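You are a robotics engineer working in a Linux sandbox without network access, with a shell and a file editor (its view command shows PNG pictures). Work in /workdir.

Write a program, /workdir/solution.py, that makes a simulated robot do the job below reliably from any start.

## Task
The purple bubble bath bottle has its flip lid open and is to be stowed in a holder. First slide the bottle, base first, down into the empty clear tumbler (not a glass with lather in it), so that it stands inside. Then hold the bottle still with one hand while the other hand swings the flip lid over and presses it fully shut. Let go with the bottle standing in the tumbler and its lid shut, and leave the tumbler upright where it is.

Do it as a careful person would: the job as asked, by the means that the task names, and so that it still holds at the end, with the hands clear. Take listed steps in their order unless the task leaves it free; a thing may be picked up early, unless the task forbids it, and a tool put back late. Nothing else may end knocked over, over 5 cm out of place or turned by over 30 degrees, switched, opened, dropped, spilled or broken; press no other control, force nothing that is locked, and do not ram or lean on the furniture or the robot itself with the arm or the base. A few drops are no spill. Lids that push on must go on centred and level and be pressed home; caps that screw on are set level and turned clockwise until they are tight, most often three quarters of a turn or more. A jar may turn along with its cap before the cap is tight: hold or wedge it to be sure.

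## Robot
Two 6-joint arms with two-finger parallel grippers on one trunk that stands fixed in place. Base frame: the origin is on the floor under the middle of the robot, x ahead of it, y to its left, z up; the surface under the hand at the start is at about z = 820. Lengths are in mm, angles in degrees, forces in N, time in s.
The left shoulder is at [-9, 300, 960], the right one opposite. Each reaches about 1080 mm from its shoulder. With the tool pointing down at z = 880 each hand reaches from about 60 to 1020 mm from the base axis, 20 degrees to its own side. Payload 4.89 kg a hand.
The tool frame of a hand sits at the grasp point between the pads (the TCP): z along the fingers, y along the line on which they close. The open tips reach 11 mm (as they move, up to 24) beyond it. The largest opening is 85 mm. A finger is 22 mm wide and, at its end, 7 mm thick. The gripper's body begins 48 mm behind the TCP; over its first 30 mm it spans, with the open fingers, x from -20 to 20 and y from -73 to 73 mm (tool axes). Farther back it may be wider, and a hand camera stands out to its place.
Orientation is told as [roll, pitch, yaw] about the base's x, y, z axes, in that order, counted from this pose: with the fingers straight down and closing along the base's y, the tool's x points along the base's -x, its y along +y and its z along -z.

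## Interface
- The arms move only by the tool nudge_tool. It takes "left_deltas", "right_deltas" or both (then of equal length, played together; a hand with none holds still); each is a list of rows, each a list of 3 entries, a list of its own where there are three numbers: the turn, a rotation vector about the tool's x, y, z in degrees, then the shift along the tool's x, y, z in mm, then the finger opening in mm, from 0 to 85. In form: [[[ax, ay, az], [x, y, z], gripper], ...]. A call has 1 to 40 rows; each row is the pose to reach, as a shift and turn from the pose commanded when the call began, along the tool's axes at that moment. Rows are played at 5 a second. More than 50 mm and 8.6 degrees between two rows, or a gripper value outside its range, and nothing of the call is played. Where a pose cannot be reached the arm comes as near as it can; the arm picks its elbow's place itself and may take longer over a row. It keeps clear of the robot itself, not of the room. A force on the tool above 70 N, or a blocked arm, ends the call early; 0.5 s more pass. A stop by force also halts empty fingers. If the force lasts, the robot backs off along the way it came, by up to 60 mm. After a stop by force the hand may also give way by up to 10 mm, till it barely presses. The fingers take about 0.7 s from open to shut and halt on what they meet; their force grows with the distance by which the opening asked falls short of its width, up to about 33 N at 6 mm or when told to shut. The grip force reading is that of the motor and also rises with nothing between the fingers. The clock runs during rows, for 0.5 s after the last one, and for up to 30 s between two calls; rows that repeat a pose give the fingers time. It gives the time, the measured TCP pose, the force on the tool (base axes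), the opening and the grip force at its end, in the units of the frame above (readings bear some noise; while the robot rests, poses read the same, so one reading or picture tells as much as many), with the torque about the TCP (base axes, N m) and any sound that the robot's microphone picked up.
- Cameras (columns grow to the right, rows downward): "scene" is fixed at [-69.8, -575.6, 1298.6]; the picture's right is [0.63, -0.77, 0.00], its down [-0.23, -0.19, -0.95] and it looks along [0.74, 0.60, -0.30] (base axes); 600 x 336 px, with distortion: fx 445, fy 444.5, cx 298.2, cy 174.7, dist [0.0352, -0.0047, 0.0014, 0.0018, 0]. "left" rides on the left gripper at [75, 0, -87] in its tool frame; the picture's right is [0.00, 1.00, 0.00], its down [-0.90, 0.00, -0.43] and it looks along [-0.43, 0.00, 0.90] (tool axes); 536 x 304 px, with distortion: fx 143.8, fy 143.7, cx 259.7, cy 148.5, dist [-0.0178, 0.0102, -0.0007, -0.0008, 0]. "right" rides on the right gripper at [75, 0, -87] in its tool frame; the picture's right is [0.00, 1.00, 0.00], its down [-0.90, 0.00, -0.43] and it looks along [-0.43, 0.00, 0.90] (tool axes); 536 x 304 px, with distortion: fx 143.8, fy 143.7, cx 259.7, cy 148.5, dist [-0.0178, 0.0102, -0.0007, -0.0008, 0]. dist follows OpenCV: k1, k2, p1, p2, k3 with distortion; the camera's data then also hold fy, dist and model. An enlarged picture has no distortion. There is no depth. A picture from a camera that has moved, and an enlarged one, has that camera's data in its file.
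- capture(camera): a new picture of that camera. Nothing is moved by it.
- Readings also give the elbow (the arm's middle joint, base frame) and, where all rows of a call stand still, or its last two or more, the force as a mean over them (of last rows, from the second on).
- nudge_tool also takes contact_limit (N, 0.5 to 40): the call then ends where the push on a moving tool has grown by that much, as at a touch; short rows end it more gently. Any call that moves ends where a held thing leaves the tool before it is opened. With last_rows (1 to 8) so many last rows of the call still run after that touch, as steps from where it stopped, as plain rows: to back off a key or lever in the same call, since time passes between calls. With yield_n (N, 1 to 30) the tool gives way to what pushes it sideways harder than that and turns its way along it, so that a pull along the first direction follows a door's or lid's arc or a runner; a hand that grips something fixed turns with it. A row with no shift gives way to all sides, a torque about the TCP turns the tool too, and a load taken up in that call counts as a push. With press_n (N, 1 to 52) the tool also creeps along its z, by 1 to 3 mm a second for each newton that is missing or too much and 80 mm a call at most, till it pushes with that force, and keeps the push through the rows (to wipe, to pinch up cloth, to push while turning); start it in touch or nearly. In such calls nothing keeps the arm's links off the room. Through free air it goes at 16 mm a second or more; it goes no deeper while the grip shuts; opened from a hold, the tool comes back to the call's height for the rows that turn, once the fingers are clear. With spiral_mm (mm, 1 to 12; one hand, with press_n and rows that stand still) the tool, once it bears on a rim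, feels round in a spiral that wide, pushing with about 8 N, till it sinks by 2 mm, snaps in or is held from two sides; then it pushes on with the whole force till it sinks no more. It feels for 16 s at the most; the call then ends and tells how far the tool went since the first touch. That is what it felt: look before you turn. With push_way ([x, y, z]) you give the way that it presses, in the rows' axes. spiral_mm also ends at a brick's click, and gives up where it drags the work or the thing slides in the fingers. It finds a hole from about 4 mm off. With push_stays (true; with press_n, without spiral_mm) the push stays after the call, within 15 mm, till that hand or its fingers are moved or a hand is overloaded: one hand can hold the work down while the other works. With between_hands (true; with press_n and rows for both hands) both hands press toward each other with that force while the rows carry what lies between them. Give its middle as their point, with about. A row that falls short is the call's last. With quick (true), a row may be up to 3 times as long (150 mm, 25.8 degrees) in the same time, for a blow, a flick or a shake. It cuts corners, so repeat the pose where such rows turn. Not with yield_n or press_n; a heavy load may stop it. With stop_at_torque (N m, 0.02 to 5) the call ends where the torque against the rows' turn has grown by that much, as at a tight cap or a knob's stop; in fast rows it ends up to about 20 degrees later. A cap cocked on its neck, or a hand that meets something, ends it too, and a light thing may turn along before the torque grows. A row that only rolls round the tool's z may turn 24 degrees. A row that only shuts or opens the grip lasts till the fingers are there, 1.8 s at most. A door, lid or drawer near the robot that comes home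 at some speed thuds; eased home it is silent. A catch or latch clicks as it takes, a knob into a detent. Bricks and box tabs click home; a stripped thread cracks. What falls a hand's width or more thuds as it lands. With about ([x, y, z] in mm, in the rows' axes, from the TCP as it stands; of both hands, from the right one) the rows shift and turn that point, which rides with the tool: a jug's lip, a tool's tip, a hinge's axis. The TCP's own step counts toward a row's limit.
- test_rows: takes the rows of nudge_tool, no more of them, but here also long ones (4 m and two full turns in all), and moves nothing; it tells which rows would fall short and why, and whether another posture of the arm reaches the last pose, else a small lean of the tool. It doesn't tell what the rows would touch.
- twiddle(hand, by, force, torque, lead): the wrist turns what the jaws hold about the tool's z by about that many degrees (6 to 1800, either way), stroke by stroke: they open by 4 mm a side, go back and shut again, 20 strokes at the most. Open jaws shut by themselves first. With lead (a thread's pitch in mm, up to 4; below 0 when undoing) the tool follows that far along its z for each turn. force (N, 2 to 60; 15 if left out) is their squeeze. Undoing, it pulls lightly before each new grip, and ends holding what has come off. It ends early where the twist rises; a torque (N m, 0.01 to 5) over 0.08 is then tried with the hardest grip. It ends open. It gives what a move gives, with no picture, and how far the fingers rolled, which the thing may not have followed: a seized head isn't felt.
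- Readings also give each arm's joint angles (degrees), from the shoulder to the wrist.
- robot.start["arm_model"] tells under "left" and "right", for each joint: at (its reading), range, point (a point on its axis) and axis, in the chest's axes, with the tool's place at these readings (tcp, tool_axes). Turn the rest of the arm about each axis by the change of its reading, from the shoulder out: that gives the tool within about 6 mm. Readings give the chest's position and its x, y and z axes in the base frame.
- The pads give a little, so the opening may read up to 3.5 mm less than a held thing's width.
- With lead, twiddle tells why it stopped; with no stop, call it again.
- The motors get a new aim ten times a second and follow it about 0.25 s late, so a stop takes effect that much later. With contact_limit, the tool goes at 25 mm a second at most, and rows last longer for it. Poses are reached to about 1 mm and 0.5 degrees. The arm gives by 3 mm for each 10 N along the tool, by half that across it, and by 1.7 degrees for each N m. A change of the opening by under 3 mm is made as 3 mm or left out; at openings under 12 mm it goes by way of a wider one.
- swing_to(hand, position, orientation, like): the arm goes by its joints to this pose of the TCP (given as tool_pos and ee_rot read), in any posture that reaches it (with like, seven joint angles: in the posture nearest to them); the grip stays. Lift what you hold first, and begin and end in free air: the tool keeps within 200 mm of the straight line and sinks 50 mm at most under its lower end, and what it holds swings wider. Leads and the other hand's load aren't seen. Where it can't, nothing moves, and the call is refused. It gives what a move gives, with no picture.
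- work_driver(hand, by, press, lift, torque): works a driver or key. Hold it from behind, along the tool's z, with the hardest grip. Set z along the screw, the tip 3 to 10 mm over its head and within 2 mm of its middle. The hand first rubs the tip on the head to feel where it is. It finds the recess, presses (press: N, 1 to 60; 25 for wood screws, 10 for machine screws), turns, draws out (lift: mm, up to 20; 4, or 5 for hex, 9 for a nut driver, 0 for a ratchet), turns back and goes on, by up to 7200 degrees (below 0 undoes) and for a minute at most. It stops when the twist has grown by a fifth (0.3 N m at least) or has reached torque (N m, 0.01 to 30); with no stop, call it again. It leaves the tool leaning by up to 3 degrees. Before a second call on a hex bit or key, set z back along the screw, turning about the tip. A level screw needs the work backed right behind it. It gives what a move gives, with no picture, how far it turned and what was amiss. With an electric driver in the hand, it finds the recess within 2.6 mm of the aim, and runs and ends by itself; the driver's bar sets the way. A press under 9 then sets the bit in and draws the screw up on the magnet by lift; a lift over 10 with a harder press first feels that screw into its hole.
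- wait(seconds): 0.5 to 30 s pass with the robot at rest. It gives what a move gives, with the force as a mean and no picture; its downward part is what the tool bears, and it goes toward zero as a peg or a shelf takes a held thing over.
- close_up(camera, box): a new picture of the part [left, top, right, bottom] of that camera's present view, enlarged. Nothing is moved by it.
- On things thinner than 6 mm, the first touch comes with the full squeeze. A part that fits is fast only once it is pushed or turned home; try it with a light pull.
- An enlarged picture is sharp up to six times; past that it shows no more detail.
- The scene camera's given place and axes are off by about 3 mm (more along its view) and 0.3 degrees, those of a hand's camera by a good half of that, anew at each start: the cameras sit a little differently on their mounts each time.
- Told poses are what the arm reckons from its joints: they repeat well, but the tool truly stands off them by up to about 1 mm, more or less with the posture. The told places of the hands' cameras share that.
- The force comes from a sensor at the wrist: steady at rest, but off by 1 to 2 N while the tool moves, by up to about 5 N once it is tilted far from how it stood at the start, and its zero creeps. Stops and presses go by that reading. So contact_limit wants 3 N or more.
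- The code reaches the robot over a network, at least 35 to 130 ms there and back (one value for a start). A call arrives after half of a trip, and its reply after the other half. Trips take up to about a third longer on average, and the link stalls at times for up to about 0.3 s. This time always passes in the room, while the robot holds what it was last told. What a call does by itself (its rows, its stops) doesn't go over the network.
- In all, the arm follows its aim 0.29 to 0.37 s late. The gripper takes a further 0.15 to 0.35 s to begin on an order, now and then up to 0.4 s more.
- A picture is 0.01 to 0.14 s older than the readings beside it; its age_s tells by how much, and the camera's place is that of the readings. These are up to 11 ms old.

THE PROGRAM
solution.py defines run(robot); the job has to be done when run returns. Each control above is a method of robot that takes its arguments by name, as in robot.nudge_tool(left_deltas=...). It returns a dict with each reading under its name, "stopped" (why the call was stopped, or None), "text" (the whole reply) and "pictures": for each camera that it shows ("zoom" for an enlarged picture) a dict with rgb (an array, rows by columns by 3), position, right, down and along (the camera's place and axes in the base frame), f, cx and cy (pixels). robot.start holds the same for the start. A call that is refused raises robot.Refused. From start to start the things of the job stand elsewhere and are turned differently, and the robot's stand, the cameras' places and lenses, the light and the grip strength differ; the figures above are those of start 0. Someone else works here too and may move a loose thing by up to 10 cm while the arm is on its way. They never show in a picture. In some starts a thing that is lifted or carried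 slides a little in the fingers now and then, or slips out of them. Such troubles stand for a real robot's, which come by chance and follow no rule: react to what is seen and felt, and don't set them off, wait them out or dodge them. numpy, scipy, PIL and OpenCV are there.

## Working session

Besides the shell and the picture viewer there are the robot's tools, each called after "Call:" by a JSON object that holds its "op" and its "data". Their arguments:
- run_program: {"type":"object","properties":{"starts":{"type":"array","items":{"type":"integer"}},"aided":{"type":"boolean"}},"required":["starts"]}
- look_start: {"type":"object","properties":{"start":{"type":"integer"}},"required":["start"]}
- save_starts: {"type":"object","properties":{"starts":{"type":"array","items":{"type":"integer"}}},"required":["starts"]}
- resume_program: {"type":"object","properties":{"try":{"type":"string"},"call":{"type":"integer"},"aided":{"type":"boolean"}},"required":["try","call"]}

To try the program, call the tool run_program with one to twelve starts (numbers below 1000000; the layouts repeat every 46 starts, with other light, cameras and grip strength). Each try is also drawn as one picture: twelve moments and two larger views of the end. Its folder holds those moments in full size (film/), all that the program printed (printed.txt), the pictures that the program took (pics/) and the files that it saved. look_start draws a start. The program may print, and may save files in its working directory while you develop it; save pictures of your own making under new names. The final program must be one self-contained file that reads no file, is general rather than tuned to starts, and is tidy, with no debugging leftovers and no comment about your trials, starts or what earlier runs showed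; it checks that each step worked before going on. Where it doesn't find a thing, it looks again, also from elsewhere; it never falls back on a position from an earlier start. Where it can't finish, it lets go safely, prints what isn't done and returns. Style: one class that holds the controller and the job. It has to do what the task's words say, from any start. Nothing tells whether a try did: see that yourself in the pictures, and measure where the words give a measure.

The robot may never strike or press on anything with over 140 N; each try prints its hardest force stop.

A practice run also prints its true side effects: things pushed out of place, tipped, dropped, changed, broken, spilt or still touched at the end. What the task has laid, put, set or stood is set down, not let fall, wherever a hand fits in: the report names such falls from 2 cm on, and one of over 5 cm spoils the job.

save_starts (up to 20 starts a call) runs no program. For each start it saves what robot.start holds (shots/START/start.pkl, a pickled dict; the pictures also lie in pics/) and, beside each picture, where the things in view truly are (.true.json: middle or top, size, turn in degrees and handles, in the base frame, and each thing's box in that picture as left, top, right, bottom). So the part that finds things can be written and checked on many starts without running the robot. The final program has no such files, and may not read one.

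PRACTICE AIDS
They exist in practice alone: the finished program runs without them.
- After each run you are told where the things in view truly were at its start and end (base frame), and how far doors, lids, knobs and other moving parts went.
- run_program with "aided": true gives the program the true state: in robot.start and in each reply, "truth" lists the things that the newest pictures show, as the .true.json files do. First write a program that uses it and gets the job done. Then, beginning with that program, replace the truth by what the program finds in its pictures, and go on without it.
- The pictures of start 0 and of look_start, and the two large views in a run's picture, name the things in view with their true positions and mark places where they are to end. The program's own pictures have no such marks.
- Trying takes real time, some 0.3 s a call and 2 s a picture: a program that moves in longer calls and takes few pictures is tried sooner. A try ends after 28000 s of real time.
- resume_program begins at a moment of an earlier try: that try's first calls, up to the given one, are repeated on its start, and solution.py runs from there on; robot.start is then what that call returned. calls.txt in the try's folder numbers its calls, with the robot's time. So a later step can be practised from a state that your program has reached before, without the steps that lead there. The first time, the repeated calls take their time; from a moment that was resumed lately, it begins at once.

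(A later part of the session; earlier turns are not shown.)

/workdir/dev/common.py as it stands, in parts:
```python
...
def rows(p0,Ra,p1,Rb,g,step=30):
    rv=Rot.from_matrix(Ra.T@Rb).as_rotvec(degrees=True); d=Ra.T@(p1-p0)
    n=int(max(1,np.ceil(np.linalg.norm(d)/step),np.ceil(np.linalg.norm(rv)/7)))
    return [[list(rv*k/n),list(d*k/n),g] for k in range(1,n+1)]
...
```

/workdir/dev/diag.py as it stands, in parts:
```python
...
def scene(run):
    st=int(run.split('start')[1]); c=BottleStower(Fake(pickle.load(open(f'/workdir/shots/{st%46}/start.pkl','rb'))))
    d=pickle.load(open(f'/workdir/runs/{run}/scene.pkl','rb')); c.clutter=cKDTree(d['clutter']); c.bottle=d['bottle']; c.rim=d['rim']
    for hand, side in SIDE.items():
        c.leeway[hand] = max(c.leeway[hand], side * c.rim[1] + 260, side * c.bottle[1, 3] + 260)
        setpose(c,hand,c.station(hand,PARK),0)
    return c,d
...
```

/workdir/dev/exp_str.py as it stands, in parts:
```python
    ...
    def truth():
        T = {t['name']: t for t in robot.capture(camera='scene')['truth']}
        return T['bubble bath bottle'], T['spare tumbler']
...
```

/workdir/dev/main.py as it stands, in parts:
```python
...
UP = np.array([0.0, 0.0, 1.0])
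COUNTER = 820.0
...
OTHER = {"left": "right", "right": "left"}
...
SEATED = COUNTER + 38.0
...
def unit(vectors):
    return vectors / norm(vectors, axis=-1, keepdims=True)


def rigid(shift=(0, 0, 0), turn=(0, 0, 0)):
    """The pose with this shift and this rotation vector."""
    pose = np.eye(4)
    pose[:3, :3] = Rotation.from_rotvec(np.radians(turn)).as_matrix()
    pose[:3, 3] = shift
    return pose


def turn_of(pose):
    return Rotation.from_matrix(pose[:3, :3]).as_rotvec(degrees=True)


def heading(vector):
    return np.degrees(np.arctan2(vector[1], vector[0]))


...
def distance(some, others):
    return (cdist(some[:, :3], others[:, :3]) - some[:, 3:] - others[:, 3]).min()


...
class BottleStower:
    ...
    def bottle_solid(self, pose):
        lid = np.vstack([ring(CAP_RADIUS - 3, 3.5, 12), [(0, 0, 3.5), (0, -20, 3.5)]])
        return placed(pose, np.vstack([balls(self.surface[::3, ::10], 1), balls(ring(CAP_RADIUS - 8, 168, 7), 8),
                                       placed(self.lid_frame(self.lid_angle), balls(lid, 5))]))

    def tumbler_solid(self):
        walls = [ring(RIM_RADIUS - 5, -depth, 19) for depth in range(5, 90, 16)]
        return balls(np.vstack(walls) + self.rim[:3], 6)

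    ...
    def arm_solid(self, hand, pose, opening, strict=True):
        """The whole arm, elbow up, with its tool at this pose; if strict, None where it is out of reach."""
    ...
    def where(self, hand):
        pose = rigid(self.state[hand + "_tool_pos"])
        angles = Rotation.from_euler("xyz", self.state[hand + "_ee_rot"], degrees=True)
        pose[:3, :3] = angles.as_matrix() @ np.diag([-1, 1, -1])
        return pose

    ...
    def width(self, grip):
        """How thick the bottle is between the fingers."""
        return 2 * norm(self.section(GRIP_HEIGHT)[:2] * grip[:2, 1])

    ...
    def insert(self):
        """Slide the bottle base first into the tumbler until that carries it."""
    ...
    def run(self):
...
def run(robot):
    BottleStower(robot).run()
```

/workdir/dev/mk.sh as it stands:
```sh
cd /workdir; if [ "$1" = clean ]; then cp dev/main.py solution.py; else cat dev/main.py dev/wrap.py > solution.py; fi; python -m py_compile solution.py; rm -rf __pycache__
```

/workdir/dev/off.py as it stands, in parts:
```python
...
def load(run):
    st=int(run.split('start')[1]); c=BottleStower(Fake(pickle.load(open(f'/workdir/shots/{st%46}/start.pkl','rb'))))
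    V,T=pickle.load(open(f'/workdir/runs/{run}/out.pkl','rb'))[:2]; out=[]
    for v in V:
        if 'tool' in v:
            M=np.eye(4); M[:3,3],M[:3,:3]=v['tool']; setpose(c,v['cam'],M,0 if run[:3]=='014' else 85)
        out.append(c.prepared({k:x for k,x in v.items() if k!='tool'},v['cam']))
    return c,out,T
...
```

```bash
cd /workdir && cat > dev/dry.py <<'EOF'
"""Dry run of the motion logic: fake robot, vision = truth."""
import os; os.environ['OMP_NUM_THREADS']='1'; os.environ['OPENBLAS_NUM_THREADS']='1'
import sys; sys.path.insert(0,'/workdir/dev')
import pickle,time,glob,io,contextlib,numpy as np
from main import *
class Sim:
    class Refused(Exception): pass
    def __init__(s,start,d,rng,slide):
        s.start={k:v for k,v in start.items() if k!='pictures'}; s.st=dict(s.start); s.bottle=d['bottle'].copy(); s.rim=d['rim'].copy(); s.clutter=cKDTree(d['clutter'])
        s.held=None; s.lid=110; s.rng=rng; s.slide=slide; s.rows=0; s.bad=[]; s.minroom=(999,''); s.slid=False
    def nudge_tool(s,left_deltas=None,right_deltas=None,**o):
        c=s.c; h='left' if left_deltas else 'right'; rows=left_deltas or right_deltas; T0=c.where(h); prev=np.eye(4); stopped=None; text=''
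        if len(rows)>40: raise s.Refused('rows')
        for r in rows:
            M=rigid(r[1],r[0]); ch=inv(prev)@M
            if norm(M[:3,3]-prev[:3,3])>50 or norm(turn_of(ch))>8.6: raise s.Refused(f'step {norm(M[:3,3]-prev[:3,3]):.0f} {norm(turn_of(ch)):.1f}')
            prev=M
        T=T0
        for r in rows:
            s.rows+=1
            if 'press_n' in o:
                if h!=s.held: s.lid=0; text='heard click'
                else: T=rigid(-(s.bottle[2,3]-SEATED+3)*UP)@T0; s.bottle=T@inv(s.grip)
                break
            N=T0@rigid(r[1],r[0])
            if 'contact_limit' in o:
                if h==s.held:
                    B=N@inv(s.grip); floor=COUNTER+43 if norm(B[:2,3]-s.rim[:2])<15 else COUNTER
                    if B[2,3]<floor: T=rigid((floor-B[2,3])*UP)@N; s.bottle=T@inv(s.grip); stopped='touch'; break
                elif norm(r[1])>10: stopped='touch'; break
            T=N
            if c.arm_solid(h,T,0) is None and c.arm_solid(h,T0,0) is not None: s.bad.append('IK '+sys._getframe(3).f_code.co_name+'/'+sys._getframe(4).f_code.co_name)
            a=c.arm_solid(h,T,min(85,s.st[h+'_finger_gap']),False)
            if h==s.held:
                s.bottle=T@inv(s.grip); a=np.vstack([a,c.bottle_solid(s.bottle)])
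                if not s.slid and s.bottle[2,2]>.9 and s.bottle[2,3]>COUNTER+60 and s.rng.random()<s.slide:
                    s.slid=True; s.grip=rigid(min(s.rng.choice([22,43,64]),169-s.grip[2,3])*UP)@s.grip; s.bottle=T@inv(s.grip)
            o2=c.arm_solid(OTHER[h],c.where(OTHER[h]),min(85,s.st[OTHER[h]+'_finger_gap']),False)
            for v,n in (((s.clutter.query(a[:,:3],distance_upper_bound=100)[0]-a[:,3]).min(),'clutter'),(distance(a,o2),'arms')):
                if v<s.minroom[0]: s.minroom=(round(v),n+' '+sys._getframe(3).f_code.co_name+'/'+sys._getframe(4).f_code.co_name)
        g=rows[-1][2]; loc=inv(s.bottle)@T
        if g==0 and s.held is None and norm(loc[:2,3])<12 and 0<loc[2,3]<150: s.held=h; s.grip=loc
        if g>0 and s.held==h:
            s.held=None
            if s.bottle[2,2]>.9 and s.bottle[2,3]>COUNTER+8 and norm(s.bottle[:2,3]-s.rim[:2])>15: s.bad.append('DROPPED')
        if s.held==h: g=c.width(s.grip)
        s.st=dict(s.st,stopped=stopped,text=text); s.st[h+'_tool_pos']=T[:3,3]; s.st[h+'_ee_rot']=Rotation.from_matrix(T[:3,:3]@np.diag([-1,1,-1])).as_euler('xyz',degrees=True); s.st[h+'_finger_gap']=g
        return s.st
class Dry(BottleStower):
    def picture(s,camera): return None
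    def find_tumbler(s,v): s.rim=s.robot.rim.copy()
    def refind_tumbler(s): s.rim=s.robot.rim.copy()
    def find_bottle(s,v):
        s.bottle=s.robot.bottle.copy()
        if s.first_place is None: s.first_place=s.bottle[:2,3]
    def map_clutter(s,v): s.clutter=s.robot.clutter
    def check_bottle(s,either_way=False): s.bottle=s.robot.bottle.copy()
    def measure_lid(s,f): return s.robot.lid
    def check_held(s,with_rim=False):
        s.bottle=s.robot.bottle.copy(); s.grip=inv(s.bottle)@s.where(s.holder); return dict(rim=s.robot.rim.copy(),rim_match=1)
RUNS={}
for f in sorted(glob.glob('/workdir/runs/*/scene.pkl')): RUNS[int(f.split('start')[1].split('/')[0])%46]=f
def make(seed,slide=0.03):
    rng=np.random.default_rng(seed); st=rng.choice(sorted(RUNS)); d=pickle.load(open(RUNS[st],'rb')); d.pop('views')
    start=pickle.load(open(f'/workdir/shots/{st}/start.pkl','rb')); tree=cKDTree(d['clutter']); c=Dry(Sim(start,d,rng,0)); c.rim=d['rim']
    b0,r0=d['bottle'],d['rim']; which=rng.integers(3)
    for k in range(200):
        mv=unit(rng.normal(size=2))*rng.uniform(0,100)
        B=rigid((*(b0[:2,3]+mv*(which==1)),COUNTER),rng.uniform(0,360)*UP); c.rim=r0+np.r_[mv*(which==2),0,0]
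        if norm(B[:2,3]-c.rim[:2])>95 and tree.query(c.bottle_solid(B)[:,:3])[0].min()>25 and tree.query(c.tumbler_solid()[:,:3])[0].min()>20 and 330<min(B[0,3],c.rim[0]) and max(B[0,3],c.rim[0])<880: break
    d['bottle']=B; d['rim']=c.rim
    sim=Sim(start,d,rng,slide); c=Dry(sim); sim.c=c
    return st,which,sim,c
if __name__=='__main__':
    for seed in (range(int(sys.argv[1]),int(sys.argv[2])) if sys.argv[1]!='l' else map(int,sys.argv[2:])):
        st,which,sim,c=make(seed); B=sim.bottle; t=time.time(); out=io.StringIO()
        with contextlib.redirect_stdout(out): c.run()
        lines=out.getvalue().strip().split('\n'); ok=lines[-1].startswith('Done')
        sb=[l[9:45] for l in lines if l.startswith('Setback')]
        print('OK  ' if ok else 'FAIL',seed,'st',st,'mv',which,'B',B[:2,3].round().astype(int),round(heading(B[:3,0])),'T',sim.rim[:2].round().astype(int),'rows',sim.rows,sim.minroom,sorted(set(sim.bad)),[(s,sb.count(s)) for s in dict.fromkeys(sb)],f'{time.time()-t:.0f}s',flush=True)
EOF
ls shots | tr '\n' ' '; timeout 500 python dev/dry.py 0 6
```

```text
0 1 10 11 12 13 14 15 16 17 18 19 2 20 21 22 23 24 25 26 27 28 29 3 30 31 32 33 4 5 6 7 8 9 OK   0 st 28 mv 1 B [951 215] -3 T [662 -95] rows 843 (-4, 'clutter slide/close_on') [] [('the bottle has slid too far in the f', 1)] 15s
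OK   1 st 16 mv 1 B [571 585] 112 T [488 195] rows 931 (12, 'arms slide/swing_lid') [] [('the bottle has slid too far in the f', 1)] 91s
OK   2 st 28 mv 0 B [983 181] -84 T [662 -95] rows 590 (14, 'clutter close_on/take_hold') [] [] 12s
OK   3 st 27 mv 0 B [528 554] 34 T [480 147] rows 607 (26, 'clutter slide/close_on') [] [] 24s
OK   4 st 24 mv 2 B [839  34] -141 T [850 207] rows 431 (17, 'clutter close_on/take_hold') [] [] 5s
OK   5 st 22 mv 2 B [ 679 -157] 19 T [722   5] rows 500 (47, 'arms slide/swing_lid') [] [] 12s
```

```bash
cd /workdir && sed -i 's/max(B\[0,3\],c.rim\[0\])<880/B[0,3]<1000 and c.rim[0]<900/' dev/dry.py && sh dev/mk.sh && cp dev/main.py dev/main_028.py && (nohup nice python dev/dry.py 6 200 > /tmp/dry_a.txt 2>&1 &)
```

```text
(no output)
```

Call:
{"op": "run_program", "data": {"starts": [33,46,49,52,56,62,66,70,73,75], "aided": true}}

```text
start 33: the program ran to its end; ended at 366 s after 222 calls; force stops 0; side effects: none; picture: runs/028_start33/film.png
truly, at the start (base frame, mm): bubble bath bottle middle [539.0, 613.0, 908.0], turned 38.0 degrees; spare tumbler middle [349.0, 377.0, 866.0], turned -88.0 degrees; bubble bath bottle flip lid middle [521.0, 636.0, 1014.0], turned to 110.0 degrees (shut 0.0, open 150.0); white lid middle [685.0, 495.0, 1030.0], turned -60.0 degrees; lid middle [430.0, 628.0, 964.0], turned -90.0 degrees; deodorant can middle [430.0, 628.0, 897.0], turned -90.0 degrees; dish soap pump middle [773.0, 549.0, 991.0], slid to -0.0 (shut 0.0, open 15.0); water bottle middle [685.0, 495.0, 926.0], turned -60.0 degrees; paper bag middle [672.0, 697.0, 881.0]; face cloth middle [677.0, 694.0, 833.0], its own corners [[618.0, 756.0, 825.0], [614.0, 747.0, 830.0], [599.0, 737.0, 832.0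], [620.0, 756.0, 840.0]], 28% lying open; dish soap bottle middle [775.0, 555.0, 889.0], turned -70.0 degrees
truly, at the end (base frame, mm): bubble bath bottle middle [346.0, 380.0, 945.0], turned -143.0 degrees; spare tumbler middle [349.0, 376.0, 866.0], turned -85.0 degrees; bubble bath bottle flip lid middle [343.0, 384.0, 1038.0], turned to -0.0 degrees (shut 0.0, open 150.0)
truly, parts that move: bubble bath bottle flip lid turns from 0 (shut) to 150 (open) degrees: 110 at the start, -0 to 110.4 on the way, -0 at the end; dish soap pump slides from 0 (shut) to 15 (open) mm: -0 at the start, -0 to -0 on the way, -0 at the end; foam soap pump slides from 0 (shut) to 15 (open) mm: -0 at the start, -0 to -0 on the way, -0 at the end; tap lever turns from 0 (shut) to 25 (open) degrees: -0 at the start, -0 to -0 on the way, -0 at the end; temperature lever turns from -45 (shut) to 45 (open) degrees: -3 at the start, -3 to -3 on the way, -3 at the end; socket lid turns from 0 (shut) to 100 (open) degrees: -0 at the start, -0 to -0 on the way, -0 at the end; hair dryer switch slides from 0 (shut) to 22 (open) mm: -0 at the start, -0 to -0 on the way, -0 at the end; brown hair clip wing turns from 0 (shut) to 50 (open) degrees: -0 at the start, -0 to -0 on the way, -0 at the end
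Setback: the right arm fell short of its aim.
Setback: the left arm was stopped: stopped in row 1 (left hand): the arm was blocked (arm near the robot's body); the commanded pose is now the measured one.
Setback: the tumbler is not in sight.
Setback: the tumbler is not in sight.
Done: the bottle stands in the tumbler with its lid shut.

start 46: the program ran to its end; ended at 179 s after 108 calls; force stops 0; side effects: none; picture: runs/028_start46/film.png
truly, at the start (base frame, mm): bubble bath bottle middle [581.0, -44.0, 908.0], turned -57.0 degrees; spare tumbler middle [508.0, -206.0, 866.0], turned 61.0 degrees; bubble bath bottle flip lid middle [606.0, -28.0, 1014.0], turned to 110.0 degrees (shut 0.0, open 150.0)
truly, at the end (base frame, mm): bubble bath bottle middle [509.0, -211.0, 942.0], turned -59.0 degrees; spare tumbler middle [507.0, -207.0, 866.0], turned 62.0 degrees; bubble bath bottle flip lid middle [511.0, -216.0, 1035.0], turned to -0.0 degrees (shut 0.0, open 150.0)
truly, parts that move: bubble bath bottle flip lid turns from 0 (shut) to 150 (open) degrees: 110 at the start, -0 to 110.3 on the way, -0 at the end; wall cabinet mirror door turns from 0 (shut) to 105 (open) degrees: 0 at the start, 0 to 0 on the way, 0 at the end; dish soap pump slides from 0 (shut) to 15 (open) mm: -0 at the start, -0 to -0 on the way, -0 at the end; top right drawer slides from 0 (shut) to 380 (open) mm: 0 at the start, 0 to 0 on the way, 0 at the end
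Done: the bottle stands in the tumbler with its lid shut.

start 49: the program ran to its end; ended at 192 s after 109 calls; force stops 0; side effects: none; picture: runs/028_start49/film.png
truly, at the start (base frame, mm): bubble bath bottle middle [794.0, 241.0, 908.0], turned -135.0 degrees; spare tumbler middle [513.0, -125.0, 866.0], turned -165.0 degrees; bubble bath bottle flip lid middle [815.0, 220.0, 1014.0], turned to 110.0 degrees (shut 0.0, open 150.0)
truly, at the end (base frame, mm): bubble bath bottle middle [513.0, -125.0, 943.0], turned 179.0 degrees; spare tumbler middle [512.0, -125.0, 866.0], turned -163.0 degrees; bubble bath bottle flip lid middle [515.0, -125.0, 1036.0], turned to -0.0 degrees (shut 0.0, open 150.0)
truly, parts that move: bubble bath bottle flip lid turns from 0 (shut) to 150 (open) degrees: 110 at the start, -0 to 110.3 on the way, -0 at the end; wall cabinet mirror door turns from 0 (shut) to 105 (open) degrees: 0 at the start, 0 to 0 on the way, 0 at the end; dish soap pump slides from 0 (shut) to 15 (open) mm: -0 at the start, -0 to -0 on the way, -0 at the end; top right drawer slides from 0 (shut) to 380 (open) mm: 0 at the start, 0 to 0 on the way, 0 at the end; top left drawer slides from 0 (shut) to 380 (open) mm: 0 at the start, 0 to 0 on the way, 0 at the end
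Done: the bottle stands in the tumbler with its lid shut.

start 52: the program ran to its end; ended at 307 s after 176 calls; force stops 0; side effects: none; picture: runs/028_start52/film.png
truly, at the start (base frame, mm): bubble bath bottle middle [840.0, 58.0, 908.0], turned 127.0 degrees; spare tumbler middle [510.0, -112.0, 866.0], turned 122.0 degrees; bubble bath bottle flip lid middle [816.0, 40.0, 1014.0], turned to 110.0 degrees (shut 0.0, open 150.0); white lid middle [834.0, -205.0, 1030.0], turned -105.0 degrees; lid middle [884.0, 205.0, 964.0], turned -135.0 degrees
truly, at the end (base frame, mm): bubble bath bottle middle [511.0, -114.0, 943.0], turned 132.0 degrees; spare tumbler middle [510.0, -113.0, 866.0], turned 123.0 degrees; bubble bath bottle flip lid middle [512.0, -116.0, 1036.0], turned to -0.0 degrees (shut 0.0, open 150.0)
truly, parts that move: bubble bath bottle flip lid turns from 0 (shut) to 150 (open) degrees: 110 at the start, -0 to 110 on the way, -0 at the end; wall cabinet mirror door turns from 0 (shut) to 105 (open) degrees: 0 at the start, 0 to 0 on the way, 0 at the end; dish soap pump slides from 0 (shut) to 15 (open) mm: -0 at the start, -0 to -0 on the way, -0 at the end; top right drawer slides from 0 (shut) to 380 (open) mm: 0 at the start, 0 to 0 on the way, 0 at the end; top left drawer slides from 0 (shut) to 380 (open) mm: 0 at the start, 0 to 0 on the way, 0 at the end
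Setback: the bottle has slid too far in the fingers.
Done: the bottle stands in the tumbler with its lid shut.

start 56: the program ran to its end; ended at 204 s after 107 calls; force stops 0; side effects: none; picture: runs/028_start56/film.png
truly, at the start (base frame, mm): bubble bath bottle middle [903.0, 61.0, 908.0], turned -54.0 degrees; spare tumbler middle [843.0, -52.0, 866.0], turned 127.0 degrees; bubble bath bottle flip lid middle [927.0, 78.0, 1014.0], turned to 110.0 degrees (shut 0.0, open 150.0); lid middle [780.0, 160.0, 964.0], turned -90.0 degrees; wall cabinet mirror door middle [391.0, 587.0, 1429.0], turned to 0.0 degrees (shut 0.0, open 105.0); deodorant can middle [780.0, 160.0, 897.0], turned -90.0 degrees
truly, at the end (base frame, mm): bubble bath bottle middle [844.0, -52.0, 944.0], turned -48.0 degrees; spare tumbler middle [844.0, -51.0, 866.0], turned 125.0 degrees; bubble bath bottle flip lid middle [843.0, -54.0, 1037.0], turned to -0.0 degrees (shut 0.0, open 150.0); wall cabinet mirror door middle [391.0, 587.0, 1429.0], turned to 0.0 degrees (shut 0.0, open 105.0)
truly, parts that move: bubble bath bottle flip lid turns from 0 (shut) to 150 (open) degrees: 110 at the start, -0 to 110.3 on the way, -0 at the end; wall cabinet mirror door turns from 0 (shut) to 105 (open) degrees: 0 at the start, 0 to 0 on the way, 0 at the end; dish soap pump slides from 0 (shut) to 15 (open) mm: -0 at the start, -0 to -0 on the way, -0 at the end; top right drawer slides from 0 (shut) to 380 (open) mm: 0 at the start, 0 to 0 on the way, 0 at the end; brown hair clip wing turns from 0 (shut) to 50 (open) degrees: -0 at the start, -0 to -0 on the way, -0 at the end; hair dryer switch slides from 0 (shut) to 22 (open) mm: -0 at the start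, -0 to -0 on the way, -0 at the end
Done: the bottle stands in the tumbler with its lid shut.

start 62: the program ran to its end; ended at 217 s after 113 calls; force stops 0; side effects: none; picture: runs/028_start62/film.png
truly, at the start (base frame, mm): bubble bath bottle middle [471.0, 633.0, 908.0], turned 97.0 degrees; spare tumbler middle [488.0, 199.0, 866.0], turned -170.0 degrees; bubble bath bottle flip lid middle [442.0, 629.0, 1014.0], turned to 110.0 degrees (shut 0.0, open 150.0); wall cabinet mirror door middle [41.0, 937.0, 1429.0], turned to 0.0 degrees (shut 0.0, open 105.0); lid middle [430.0, 731.0, 964.0], turned -90.0 degrees; deodorant can middle [430.0, 731.0, 897.0], turned -90.0 degrees
truly, at the end (base frame, mm): bubble bath bottle middle [481.0, 195.0, 941.0], turned 12.0 degrees; spare tumbler middle [488.0, 199.0, 866.0], turned -175.0 degrees; bubble bath bottle flip lid middle [473.0, 191.0, 1034.0], turned to -0.0 degrees (shut 0.0, open 150.0)
truly, parts that move: bubble bath bottle flip lid turns from 0 (shut) to 150 (open) degrees: 110 at the start, -0 to 110.3 on the way, -0 at the end; wall cabinet mirror door turns from 0 (shut) to 105 (open) degrees: 0 at the start, 0 to 0 on the way, 0 at the end; dish soap pump slides from 0 (shut) to 15 (open) mm: -0 at the start, -0 to -0 on the way, -0 at the end; tap lever turns from 0 (shut) to 25 (open) degrees: -0 at the start, -0 to -0 on the way, -0 at the end; temperature lever turns from -45 (shut) to 45 (open) degrees: -3 at the start, -3 to -3 on the way, -3 at the end; foam soap pump slides from 0 (shut) to 15 (open) mm: -0 at the start, -0 to -0 on the way, -0 at the end; top right drawer slides from 0 (shut) to 380 (open) mm: 0 at the start, 0 to 0 on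 the way, 0 at the end; top left drawer slides from 0 (shut) to 380 (open) mm: 0 at the start, 0 to 0 on the way, 0 at the end
Done: the bottle stands in the tumbler with its lid shut.

start 66: the program ran to its end; ended at 190 s after 110 calls; force stops 0; side effects: none; picture: runs/028_start66/film.png
truly, at the start (base frame, mm): bubble bath bottle middle [829.0, -16.0, 908.0], turned -70.0 degrees; spare tumbler middle [483.0, -242.0, 866.0], turned 74.0 degrees; bubble bath bottle flip lid middle [858.0, -6.0, 1014.0], turned to 110.0 degrees (shut 0.0, open 150.0); white lid middle [870.0, -170.0, 1030.0], turned -105.0 degrees
truly, at the end (base frame, mm): bubble bath bottle middle [484.0, -243.0, 944.0], turned -47.0 degrees; spare tumbler middle [483.0, -242.0, 866.0], turned 73.0 degrees; bubble bath bottle flip lid middle [484.0, -243.0, 1036.0], turned to -0.0 degrees (shut 0.0, open 150.0)
truly, parts that move: bubble bath bottle flip lid turns from 0 (shut) to 150 (open) degrees: 110 at the start, -0 to 110.3 on the way, -0 at the end; wall cabinet mirror door turns from 0 (shut) to 105 (open) degrees: 0 at the start, 0 to 0 on the way, 0 at the end; dish soap pump slides from 0 (shut) to 15 (open) mm: -0 at the start, -0 to -0 on the way, -0 at the end; top right drawer slides from 0 (shut) to 380 (open) mm: 0 at the start, 0 to 0 on the way, 0 at the end; brown hair clip wing turns from 0 (shut) to 50 (open) degrees: -0 at the start, -0 to -0 on the way, -0 at the end; top left drawer slides from 0 (shut) to 380 (open) mm: 0 at the start, 0 to 0 on the way, 0 at the end; drain stopper turns from 0 (shut) to 90 (open) degrees: 90 at the start, 90 to 90 on the way, 90 at the end
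Done: the bottle stands in the tumbler with its lid shut.

start 70: the program ran to its end; ended at 177 s after 107 calls; force stops 0; side effects: none; picture: runs/028_start70/film.png
truly, at the start (base frame, mm): bubble bath bottle middle [836.0, 36.0, 908.0], turned 166.0 degrees; spare tumbler middle [853.0, 202.0, 866.0], turned 168.0 degrees; bubble bath bottle flip lid middle [829.0, 7.0, 1014.0], turned to 110.0 degrees (shut 0.0, open 150.0)
truly, at the end (base frame, mm): bubble bath bottle middle [852.0, 203.0, 943.0], turned -120.0 degrees; spare tumbler middle [852.0, 204.0, 866.0], turned 171.0 degrees; bubble bath bottle flip lid middle [852.0, 202.0, 1036.0], turned to -0.0 degrees (shut 0.0, open 150.0)
truly, parts that move: bubble bath bottle flip lid turns from 0 (shut) to 150 (open) degrees: 110 at the start, -0 to 110.3 on the way, -0 at the end; wall cabinet mirror door turns from 0 (shut) to 105 (open) degrees: 0 at the start, 0 to 0 on the way, 0 at the end; dish soap pump slides from 0 (shut) to 15 (open) mm: -0 at the start, -0 to -0 on the way, -0 at the end; top right drawer slides from 0 (shut) to 380 (open) mm: 0 at the start, 0 to 0 on the way, 0 at the end; top left drawer slides from 0 (shut) to 380 (open) mm: 0 at the start, 0 to 0 on the way, 0 at the end; hair dryer switch slides from 0 (shut) to 22 (open) mm: -0 at the start, -0 to -0 on the way, -0 at the end; brown hair clip wing turns from 0 (shut) to 50 (open) degrees: -0 at the start, -0 to -0 on the way, -0 at the end
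Done: the bottle stands in the tumbler with its lid shut.

start 73: the program ran to its end; ended at 465 s after 219 calls; force stops 7, the hardest at 272 N; side effects: deodorant tipped; deodorant on the floor; deodorant/cap on the floor; deodorant was pushed out of place; water was pushed out of place; bag was pushed out of place; picture: runs/028_start73/film.png
truly, at the start (base frame, mm): bubble bath bottle middle [526.0, 555.0, 908.0], turned 75.0 degrees; spare tumbler middle [481.0, 150.0, 866.0], turned -152.0 degrees; bubble bath bottle flip lid middle [497.0, 563.0, 1014.0], turned to 110.0 degrees (shut 0.0, open 150.0); lid middle [430.0, 638.0, 964.0], turned -90.0 degrees; white lid middle [685.0, 495.0, 1030.0], turned -60.0 degrees; deodorant can middle [430.0, 638.0, 897.0], turned -90.0 degrees
truly, at the end (base frame, mm): bubble bath bottle middle [481.0, 149.0, 945.0], turned 48.0 degrees; spare tumbler middle [481.0, 150.0, 866.0], turned -150.0 degrees; bubble bath bottle flip lid middle [482.0, 149.0, 1038.0], turned to -0.0 degrees (shut 0.0, open 150.0)
truly, parts that move: bubble bath bottle flip lid turns from 0 (shut) to 150 (open) degrees: 110 at the start, -0 to 112.1 on the way, -0 at the end; dish soap pump slides from 0 (shut) to 15 (open) mm: -0 at the start, -0 to -0 on the way, -0 at the end; foam soap pump slides from 0 (shut) to 15 (open) mm: -0 at the start, -0 to -0 on the way, -0 at the end; tap lever turns from 0 (shut) to 25 (open) degrees: -0 at the start, -0 to -0 on the way, -0 at the end; temperature lever turns from -45 (shut) to 45 (open) degrees: -3 at the start, -3 to -3 on the way, -3 at the end; socket lid turns from 0 (shut) to 100 (open) degrees: -0 at the start, -0 to -0 on the way, -0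 at the end; brown hair clip wing turns from 0 (shut) to 50 (open) degrees: -0 at the start, -0 to -0 on the way, -0 at the end; hair dryer switch slides from 0 (shut) to 22 (open) mm: -0 at the start, -0 to -0 on the way, -0 at the end
Setback: the left arm was stopped: stopped in row 4 (left hand): the force on the tool passed its limit at 272 N (the readings are from after the stop); the commanded pose is now the measured one.
Setback: the left arm was stopped: stopped in row 2 (left hand): the force on the tool passed its limit at 270 N (the readings are from after the stop); the commanded pose is now the measured one.
Setback: the right arm was stopped: stopped in row 2 (left hand): the arm was blocked (arm near the robot's body); the commanded pose is now the measured one.
Setback: the right arm was stopped: stopped in row 2 (left hand): the force on the tool passed its limit at 198 N (the readings are from after the stop); the commanded pose is now the measured one.
Setback: the right arm was stopped: stopped in row 2 (left hand): the force on the tool passed its limit at 94 N (the readings are from after the stop); the commanded pose is now the measured one.
Setback: the right arm was stopped: stopped in row 1 (left hand): the force on the tool passed its limit at 109 N (the readings are from after the stop); the commanded pose is now the measured one.
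Done: the bottle stands in the tumbler with its lid shut.

start 75: the program ran to its end; ended at 205 s after 107 calls; force stops 0; side effects: none; picture: runs/028_start75/film.png
truly, at the start (base frame, mm): bubble bath bottle middle [707.0, -48.0, 908.0], turned -10.0 degrees; spare tumbler middle [516.0, -55.0, 866.0], turned 110.0 degrees; bubble bath bottle flip lid middle [712.0, -19.0, 1014.0], turned to 110.0 degrees (shut 0.0, open 150.0); white lid middle [870.0, -170.0, 1030.0], turned -105.0 degrees
truly, at the end (base frame, mm): bubble bath bottle middle [521.0, -59.0, 942.0], turned -35.0 degrees; spare tumbler middle [515.0, -55.0, 866.0], turned 111.0 degrees; bubble bath bottle flip lid middle [527.0, -63.0, 1034.0], turned to -0.0 degrees (shut 0.0, open 150.0)
truly, parts that move: bubble bath bottle flip lid turns from 0 (shut) to 150 (open) degrees: 110 at the start, -0 to 110.3 on the way, -0 at the end; wall cabinet mirror door turns from 0 (shut) to 105 (open) degrees: 0 at the start, 0 to 0 on the way, 0 at the end; dish soap pump slides from 0 (shut) to 15 (open) mm: -0 at the start, -0 to -0 on the way, -0 at the end; top right drawer slides from 0 (shut) to 380 (open) mm: 0 at the start, 0 to 0 on the way, 0 at the end; brown hair clip wing turns from 0 (shut) to 50 (open) degrees: -0 at the start, -0 to -0 on the way, -0 at the end
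Done: the bottle stands in the tumbler with its lid shut.
```

```bash
cd /workdir; cat dev/lg.py; cut -c1-230 runs/028_start73/log.txt | head -70
```

```text
import sys,re
# usage: lg.py run [from_call] [to_call]  -- compact log
r=sys.argv[1]; a=int(sys.argv[2]) if len(sys.argv)>2 else 0; b=int(sys.argv[3]) if len(sys.argv)>3 else 10**6
for l in open(f'runs/{r}/log.txt'):
    m=re.search(r'#(\d+)',l)
    if not m or not a<=int(m.group(1))<=b: continue
    if '!!' in l and ' glass ' in l: continue
    l=re.sub(r' r\d+ ',' ',l.rstrip()); l=l.replace("['press_n', 'push_way', 'about']",'ROCK').replace("['press_n', 'push_way']",'PRESS').replace("['contact_limit']",'FEEL'); l=re.sub(r'stopped in (row \d+) \(\w+ hand\): the force.*?w ',r'\1 ',l)
    l=re.sub(r' m (\S+ )+?(\S+ B)',r' m \2',l); l=re.sub(r'(-> \S+) .*',r'\1',l) if 'measure_lid' in l and '-v' not in sys.argv else l
    l=re.sub(r'\.\d(?=[,\]])','',l)
    print(l[:190])
  !! #33 glass [786.0, -341.0, 857.0] -80.0 -> [784.0, -483.0, 862.0] -90.0 tilt 0
  !! #34 glass [784.0, -483.0, 862.0] -90.0 -> [786.0, -341.0, 857.0] -80.0 tilt 0
  !! #34 glass [786.0, -341.0, 857.0] -80.0 -> [784.0, -483.0, 862.0] -90.0 tilt 0
  !! #35 glass [784.0, -483.0, 862.0] -90.0 -> [786.0, -341.0, 857.0] -80.0 tilt 0
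  !! #35 glass [786.0, -341.0, 857.0] -80.0 -> [784.0, -483.0, 862.0] -90.0 tilt 0
  !! #36 glass [784.0, -483.0, 862.0] -90.0 -> [786.0, -341.0, 857.0] -80.0 tilt 0
  !! #36 glass [786.0, -341.0, 857.0] -80.0 -> [784.0, -483.0, 862.0] -90.0 tilt 0
#39 t44 r114 find_tumbler m /0.75 /0.73 /0.43 /0.24 Terr [-0.8, 0.5] lid 110/110
#39 t44 r117 find_bottle m 0.31 0.42 0.42 0.30 0.28 0.29 0.30 0.27 0.44 B [529.0, 556.3, 820.3] yaw 74 tilt 0.4 err [2.7, 1.7, 0.0] -1 ttilt 0 Terr [-0.8, 0.5] lid 110/110
#45 t78 r240 check_bottle m 0.62 0.47 B [525.4, 556.0, 820.2] yaw 75 tilt 0.1 err [-0.6, 1.1, -0.1] 0 ttilt 0 Terr [-0.8, 0.5] lid 110/110
#45 t78 r241 measure_lid -> 110.0 27 27 20 24 23 24 21 22 29 34 40 58 29 25 16 14
#45 t78 r283 plan_grip left bearing 0 dip 22 cost 2.8 allow 0 h 107 drag None
     #50 left [] [525.3, 485.6, 987.7] F [24.7, 33.1, 21.3] gap 46.4 stopped in row 1 (left hand): the force on the tool passed its limit at 246 []
#55 t117 r363 check_bottle m 0.65 B [525.0, 554.4, 820.1] yaw 75 tilt 0.1 err [-1.3, -0.6, -0.2] 0 ttilt 0 Terr [-0.8, 0.5] lid 110/110
  !! #56 bubble bath bottle [526.0, 555.0, 908.0] 75.0 -> [645.0, 590.0, 841.0] 113.0 tilt 90
     #56 left [] [569.7, 541.4, 971.9] F [34.3, 26.2, 6.4] gap 64.9 stopped in row 4 (left hand): the force on the tool passed its limit at 272 []
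#56 t120 r380 close_on B [525.0, 554.4, 820.1] yaw 75 tilt 0.1 err [-120.3, -35.6, 66.8] -38 ttilt 90 Terr [-0.8, 0.5] lid 110/112
#56 t120 r380 attempt B [525.0, 554.4, 820.1] yaw 75 tilt 0.1 err [-120.3, -35.6, 66.8] -38 ttilt 90 Terr [-0.8, 0.5] lid 110/112
  !! #57 water bottle [685.0, 495.0, 926.0] -60.0 -> [720.0, 523.0, 927.0] -65.0 tilt 23
  !! #57 white lid [685.0, 495.0, 1030.0] -60.0 -> [753.0, 547.0, 1022.0] -65.0 tilt 23
     #57 left [] [608.0, 611.2, 942.1] F [18.6, 33.9, -33.9] gap 58.4 stopped in row 2 (left hand): the force on the tool passed its limit at 270 []
#57 t122 r411 clear_hands B [525.0, 554.4, 820.1] yaw 75 tilt 0.1 err [-120.3, -35.6, 66.8] -38 ttilt 90 Terr [-0.8, 0.5] lid 110/112
     #58 right [] [617.3, 294.3, 1135.8] F [1.7, -1.8, -2.7] gap 0.0 stopped in row 2 (left hand): the arm was blocked (arm near the robot's bod []
#58 t123 r424 clear_hands B [525.0, 554.4, 820.1] yaw 75 tilt 0.1 err [-120.3, -35.6, 66.8] -38 ttilt 90 Terr [-0.8, 0.5] lid 110/112
     #62 left [] [612.1, 614.4, 948.5] F [-1.3, -1.4, -0.6] gap 32.8 stopped in row 1 (left hand): the force on the tool passed its limit at 146 []
     #63 right [] [618.4, 290.0, 1137.7] F [2.6, -5.5, -1.3] gap 0.0 stopped in row 2 (left hand): the force on the tool passed its limit at 198 []
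#63 t126 r491 attempt B [525.0, 554.4, 820.1] yaw 75 tilt 0.1 err [-120.3, -35.6, 66.8] -38 ttilt 90 Terr [-0.8, 0.5] lid 110/112
     #64 right [] [617.2, 291.9, 1135.6] F [0.7, -1.2, -2.7] gap 0.0 stopped in row 2 (left hand): the force on the tool passed its limit at 94  []
#64 t126 r521 clear_hands B [525.0, 554.4, 820.1] yaw 75 tilt 0.1 err [-120.3, -35.6, 66.8] -38 ttilt 90 Terr [-0.8, 0.5] lid 110/112
  !! #65 bubble bath bottle [645.0, 590.0, 841.0] 113.0 -> [644.0, 600.0, 841.0] 118.0 tilt 90
  !! #65 water bottle [721.0, 522.0, 927.0] -66.0 -> [738.0, 524.0, 926.0] -79.0 tilt 26
  !! #65 dish soap bottle [777.0, 554.0, 889.0] -67.0 -> [795.0, 555.0, 890.0] -55.0 tilt 0
  !! #65 white lid [755.0, 546.0, 1022.0] -66.0 -> [781.0, 541.0, 1018.0] -79.0 tilt 26
     #65 right [] [618.9, 292.9, 1136.2] F [2.9, -1.5, -2.9] gap 0.0 stopped in row 1 (left hand): the force on the tool passed its limit at 109 []
#65 t128 r568 clear_hands B [525.0, 554.4, 820.1] yaw 75 tilt 0.1 err [-119.3, -45.6, 66.8] -43 ttilt 90 Terr [-0.8, 0.5] lid 110/112
  !! #66 white lid [781.0, 541.0, 1018.0] -79.0 -> [783.0, 537.0, 1018.0] -79.0 tilt 27
  !! #67 white lid [783.0, 537.0, 1018.0] -79.0 -> [787.0, 534.0, 1018.0] -79.0 tilt 27
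  !! #68 white lid [787.0, 534.0, 1018.0] -79.0 -> [783.0, 537.0, 1019.0] -79.0 tilt 26
  !! #69 bubble bath bottle [645.0, 601.0, 841.0] 118.0 -> [641.0, 596.0, 841.0] 120.0 tilt 91
  !! #86 glass [784.0, -483.0, 862.0] -90.0 -> [786.0, -341.0, 857.0] -80.0 tilt 0
  !! #94 glass [786.0, -341.0, 857.0] -80.0 -> [784.0, -483.0, 862.0] -90.0 tilt 0
  !! #95 glass [784.0, -483.0, 862.0] -90.0 -> [786.0, -341.0, 857.0] -80.0 tilt 0
  !! #95 glass [786.0, -341.0, 857.0] -80.0 -> [784.0, -483.0, 862.0] -90.0 tilt 0
  !! #96 glass [784.0, -483.0, 862.0] -90.0 -> [786.0, -341.0, 857.0] -80.0 tilt 0
  !! #96 glass [786.0, -341.0, 857.0] -80.0 -> [784.0, -483.0, 862.0] -90.0 tilt 0
  !! #97 glass [784.0, -483.0, 862.0] -90.0 -> [786.0, -341.0, 857.0] -80.0 tilt 0
  !! #97 glass [786.0, -341.0, 857.0] -80.0 -> [784.0, -483.0, 862.0] -90.0 tilt 0
#100 t173 r856 find_tumbler m /0.73 /0.71 /0.11 /0.10 /0.12 B [525.0, 554.4, 820.1] yaw 75 tilt 0.1 err [-116.3, -41.6, 66.8] -45 ttilt 90 Terr [-1.2, 0.8] lid 110/112
#100 t173 r868 find_bottle m 0.11 0.12 0.13 0.16 0.13 0.39 0.12 0.10 0.41 B [569.1, 559.8, 835.8] yaw 121 tilt 89.8 err [3.2, 9.1, -4.8] 1 ttilt 90 Terr [-1.2, 0.8] lid 110/112
#106 t216 r967 check_bottle m 0.41 0.28 B [566.8, 551.5, 841.2] yaw 121 tilt 90.5 err [0.9, 0.7, -0.5] 1 ttilt 90 Terr [-1.2, 0.8] lid 110/112
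#106 t216 r967 measure_lid -> 110.0 36 33 36 37 37 33 26 35 27 26 34 50 31 29 23 19
#106 t216 r1015 plan_grip left bearing -90 dip -0 cost 22.2 allow 0 h 25 drag ([505.1, 359.3, 840.5], 90)
  !! #110 lid [430.0, 638.0, 964.0] -90.0 -> [532.0, 536.0, 844.0] -135.0 tilt 90
  !! #110 deodorant can [430.0, 638.0, 897.0] -90.0 -> [485.0, 583.0, 844.0] -135.0 tilt 90
#116 t272 r1112 check_bottle m 0.51 B [565.9, 552.7, 841.8] yaw 121 tilt 90.3 err [0.3, 1.4, 0.3] 1 ttilt 90 Terr [-1.2, 0.8] lid 110/112
#120 t274 r1117 check_bottle m 0.53 B [565.7, 552.6, 842.5] yaw 121 tilt 90.4 err [0.2, 1.3, 0.9] 1 ttilt 90 Terr [-1.2, 0.8] lid 110/112
#124 t276 r1124 check_bottle m 0.42 B [565.4, 553.0, 843.5] yaw 121 tilt 90.4 err [-0.1, 1.7, 1.9] 1 ttilt 90 Terr [-1.2, 0.8] lid 110/112
#125 t279 r1128 close_on B [565.4, 553.0, 843.5] yaw 121 tilt 90.4 err [-0.1, 1.7, 1.9] -0 ttilt 90 Terr [-1.2, 0.8] lid 110/112 grip [-1.4, 4.6, 25.8] gap 66.8
  !! #129 lid [532.0, 536.0, 844.0] -135.0 -> [474.0, 479.0, 844.0] 45.0 tilt 90
  !! #129 deodorant can [485.0, 583.0, 844.0] -135.0 -> [427.0, 526.0, 844.0] 45.0 tilt 90
  !! #130 lid [474.0, 479.0, 844.0] 45.0 -> [385.0, 394.0, 844.0] 43.0 tilt 90
  !! #130 deodorant can [427.0, 526.0, 844.0] 45.0 -> [339.0, 443.0, 844.0] 43.0 tilt 90
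     #131 left [] [538.2, 304.1, 849.9] F [-0.3, -0.1, 0.0] gap 85.3  ['heard: thud']
#132 t300 r1176 let_go B [550.0, 281.1, 845.6] yaw -149 tilt 90.7 err [-1.6, 0.6, 3.6] -0 ttilt 90 Terr [-1.2, 0.8] lid 110/112
#132 t300 r1192 plan_grip left bearing -90 dip 35 cost 12.1 allow 0 h 108 drag None
#138 t326 r1242 check_bottle m 0.63 B [550.9, 281.4, 842.4] yaw -149 tilt 90.4 err [-1.0, 0.8, 0.8] -0 ttilt 90 Terr [-1.2, 0.8] lid 110/112
#142 t328 r1247 check_bottle m 0.62 B [551.0, 281.6, 842.2] yaw -149 tilt 90.4 err [-0.9, 0.8, 0.7] -0 ttilt 90 Terr [-1.2, 0.8] lid 110/112
#146 t331 r1254 check_bottle m 0.55 B [549.7, 281.2, 843.5] yaw -149 tilt 90.2 err [-2.5, 0.4, 2.2] 0 ttilt 90 Terr [-1.2, 0.8] lid 110/112
#147 t334 r1260 close_on B [549.7, 281.2, 843.5] yaw -149 tilt 90.2 err [-1.5, 0.4, 2.2] 0 ttilt 90 Terr [-1.2, 0.8] lid 110/112 grip [-1.4, 2.3, 107.6] gap 66.8
#151 t336 r1272 check_held m 0.62 0.61 0.25 0.23 0.59 B [551.1, 281.6, 952.3] yaw -149 tilt 89.9 err [-1.2, 0.8, 1.5] 0 ttilt 90 Terr [-1.2, 0.8] lid 110/112 grip [-0.1, 2.8, 107.9] gap 66.8
```

View /workdir/runs/028_start73/film.png

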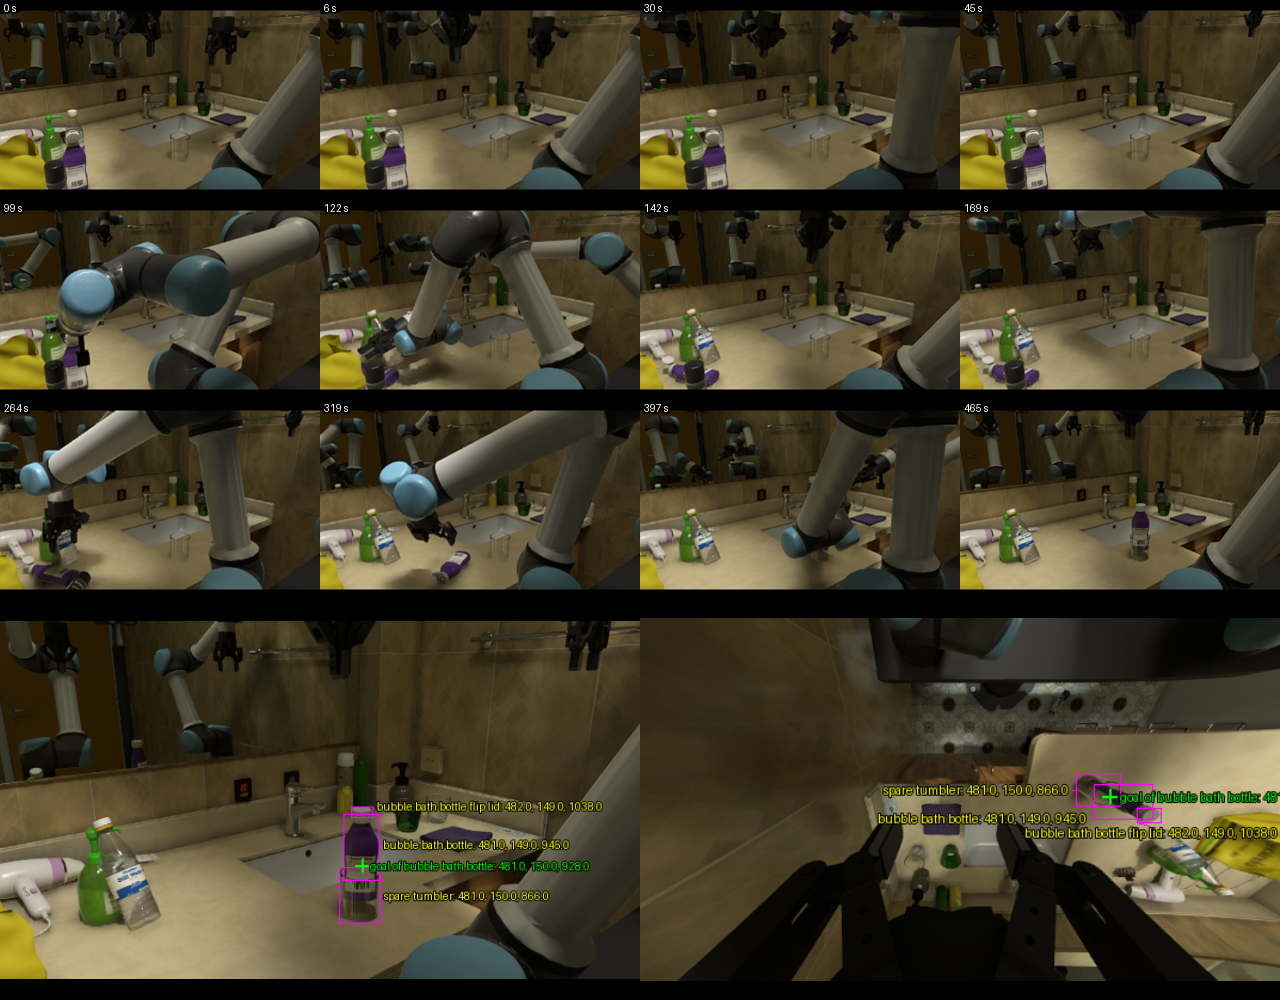

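```bash
cd /workdir && wc -l /tmp/dry_a.txt; grep -c ^OK /tmp/dry_a.txt; grep -v "\[\] \[\] " /tmp/dry_a.txt | grep -v "\[\] \[('the bottle has slid too far in the f', 1)\] " | cut -c1-260
```

```text
84 /tmp/dry_a.txt
82
OK   19 st 20 mv 1 B [829 -14] 112 T [ 477 -245] rows 532 (25, 'clutter slide/close_on') ['IK slide/back_out'] [] 34s
FAIL 39 st 33 mv 1 B [537 653] 86 T [347 377] rows 2122 (72, 'clutter travel/watch') [] [('the right hand has no place to look ', 8)] 58s
OK   57 st 2 mv 2 B [764 -57] 142 T [ 516 -192] rows 538 (47, 'clutter back_out/let_go') ['IK slide/back_out'] [] 17s
FAIL 61 st 14 mv 1 B [ 684 -183] 69 T [ 405 -256] rows 1823 (23, 'arms slide/back_out') [] [('the right hand has no place to look ', 8)] 14s
```

```bash
cd /workdir && ls runs/028_start73 runs/028_start73/film; sed -n 44,68p runs/028_start73/calls.txt | cut -c1-260; ls runs/028_start73/pics | sed -n 20,40p | tr '\n' ' '
```

```text
runs/028_start73:
calls.txt
film
film.png
fits.pkl
log.txt
pics
printed.txt
scene.pkl
scene100.pkl
solution.py

runs/028_start73/film:
00_0s.png
01_6s.png
02_30s.png
03_45s.png
04_99s.png
05_122s.png
06_142s.png
07_169s.png
08_264s.png
09_319s.png
10_397s.png
11_465s.png
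44 78.2 s close_up
45 78.4 s close_up
46 93.7 s nudge_tool
47 99.0 s nudge_tool
48 102.0 s nudge_tool
49 107.2 s nudge_tool
50 109.1 s nudge_tool
51 115.0 s nudge_tool
52 116.9 s nudge_tool
53 117.0 s close_up
54 117.1 s close_up
55 117.2 s close_up
56 119.7 s nudge_tool
57 121.9 s nudge_tool
58 122.7 s nudge_tool
59 122.8 s capture
60 122.9 s capture
61 123.0 s capture
62 124.0 s nudge_tool
63 125.5 s nudge_tool
64 126.3 s nudge_tool
65 127.5 s nudge_tool
66 127.6 s capture
67 127.7 s capture
68 127.8 s capture
011_right.png 014_left.json 014_left.png 016_right.json 016_right.png 018_left.json 018_left.png 021_right.json 021_right.png 023_left.json 023_left.png 025_right.json 025_right.png 028_left.json 028_left.png 030_right.json 030_right.png 032_left.json 032_left.png 035_right.json 035_right.png 
```

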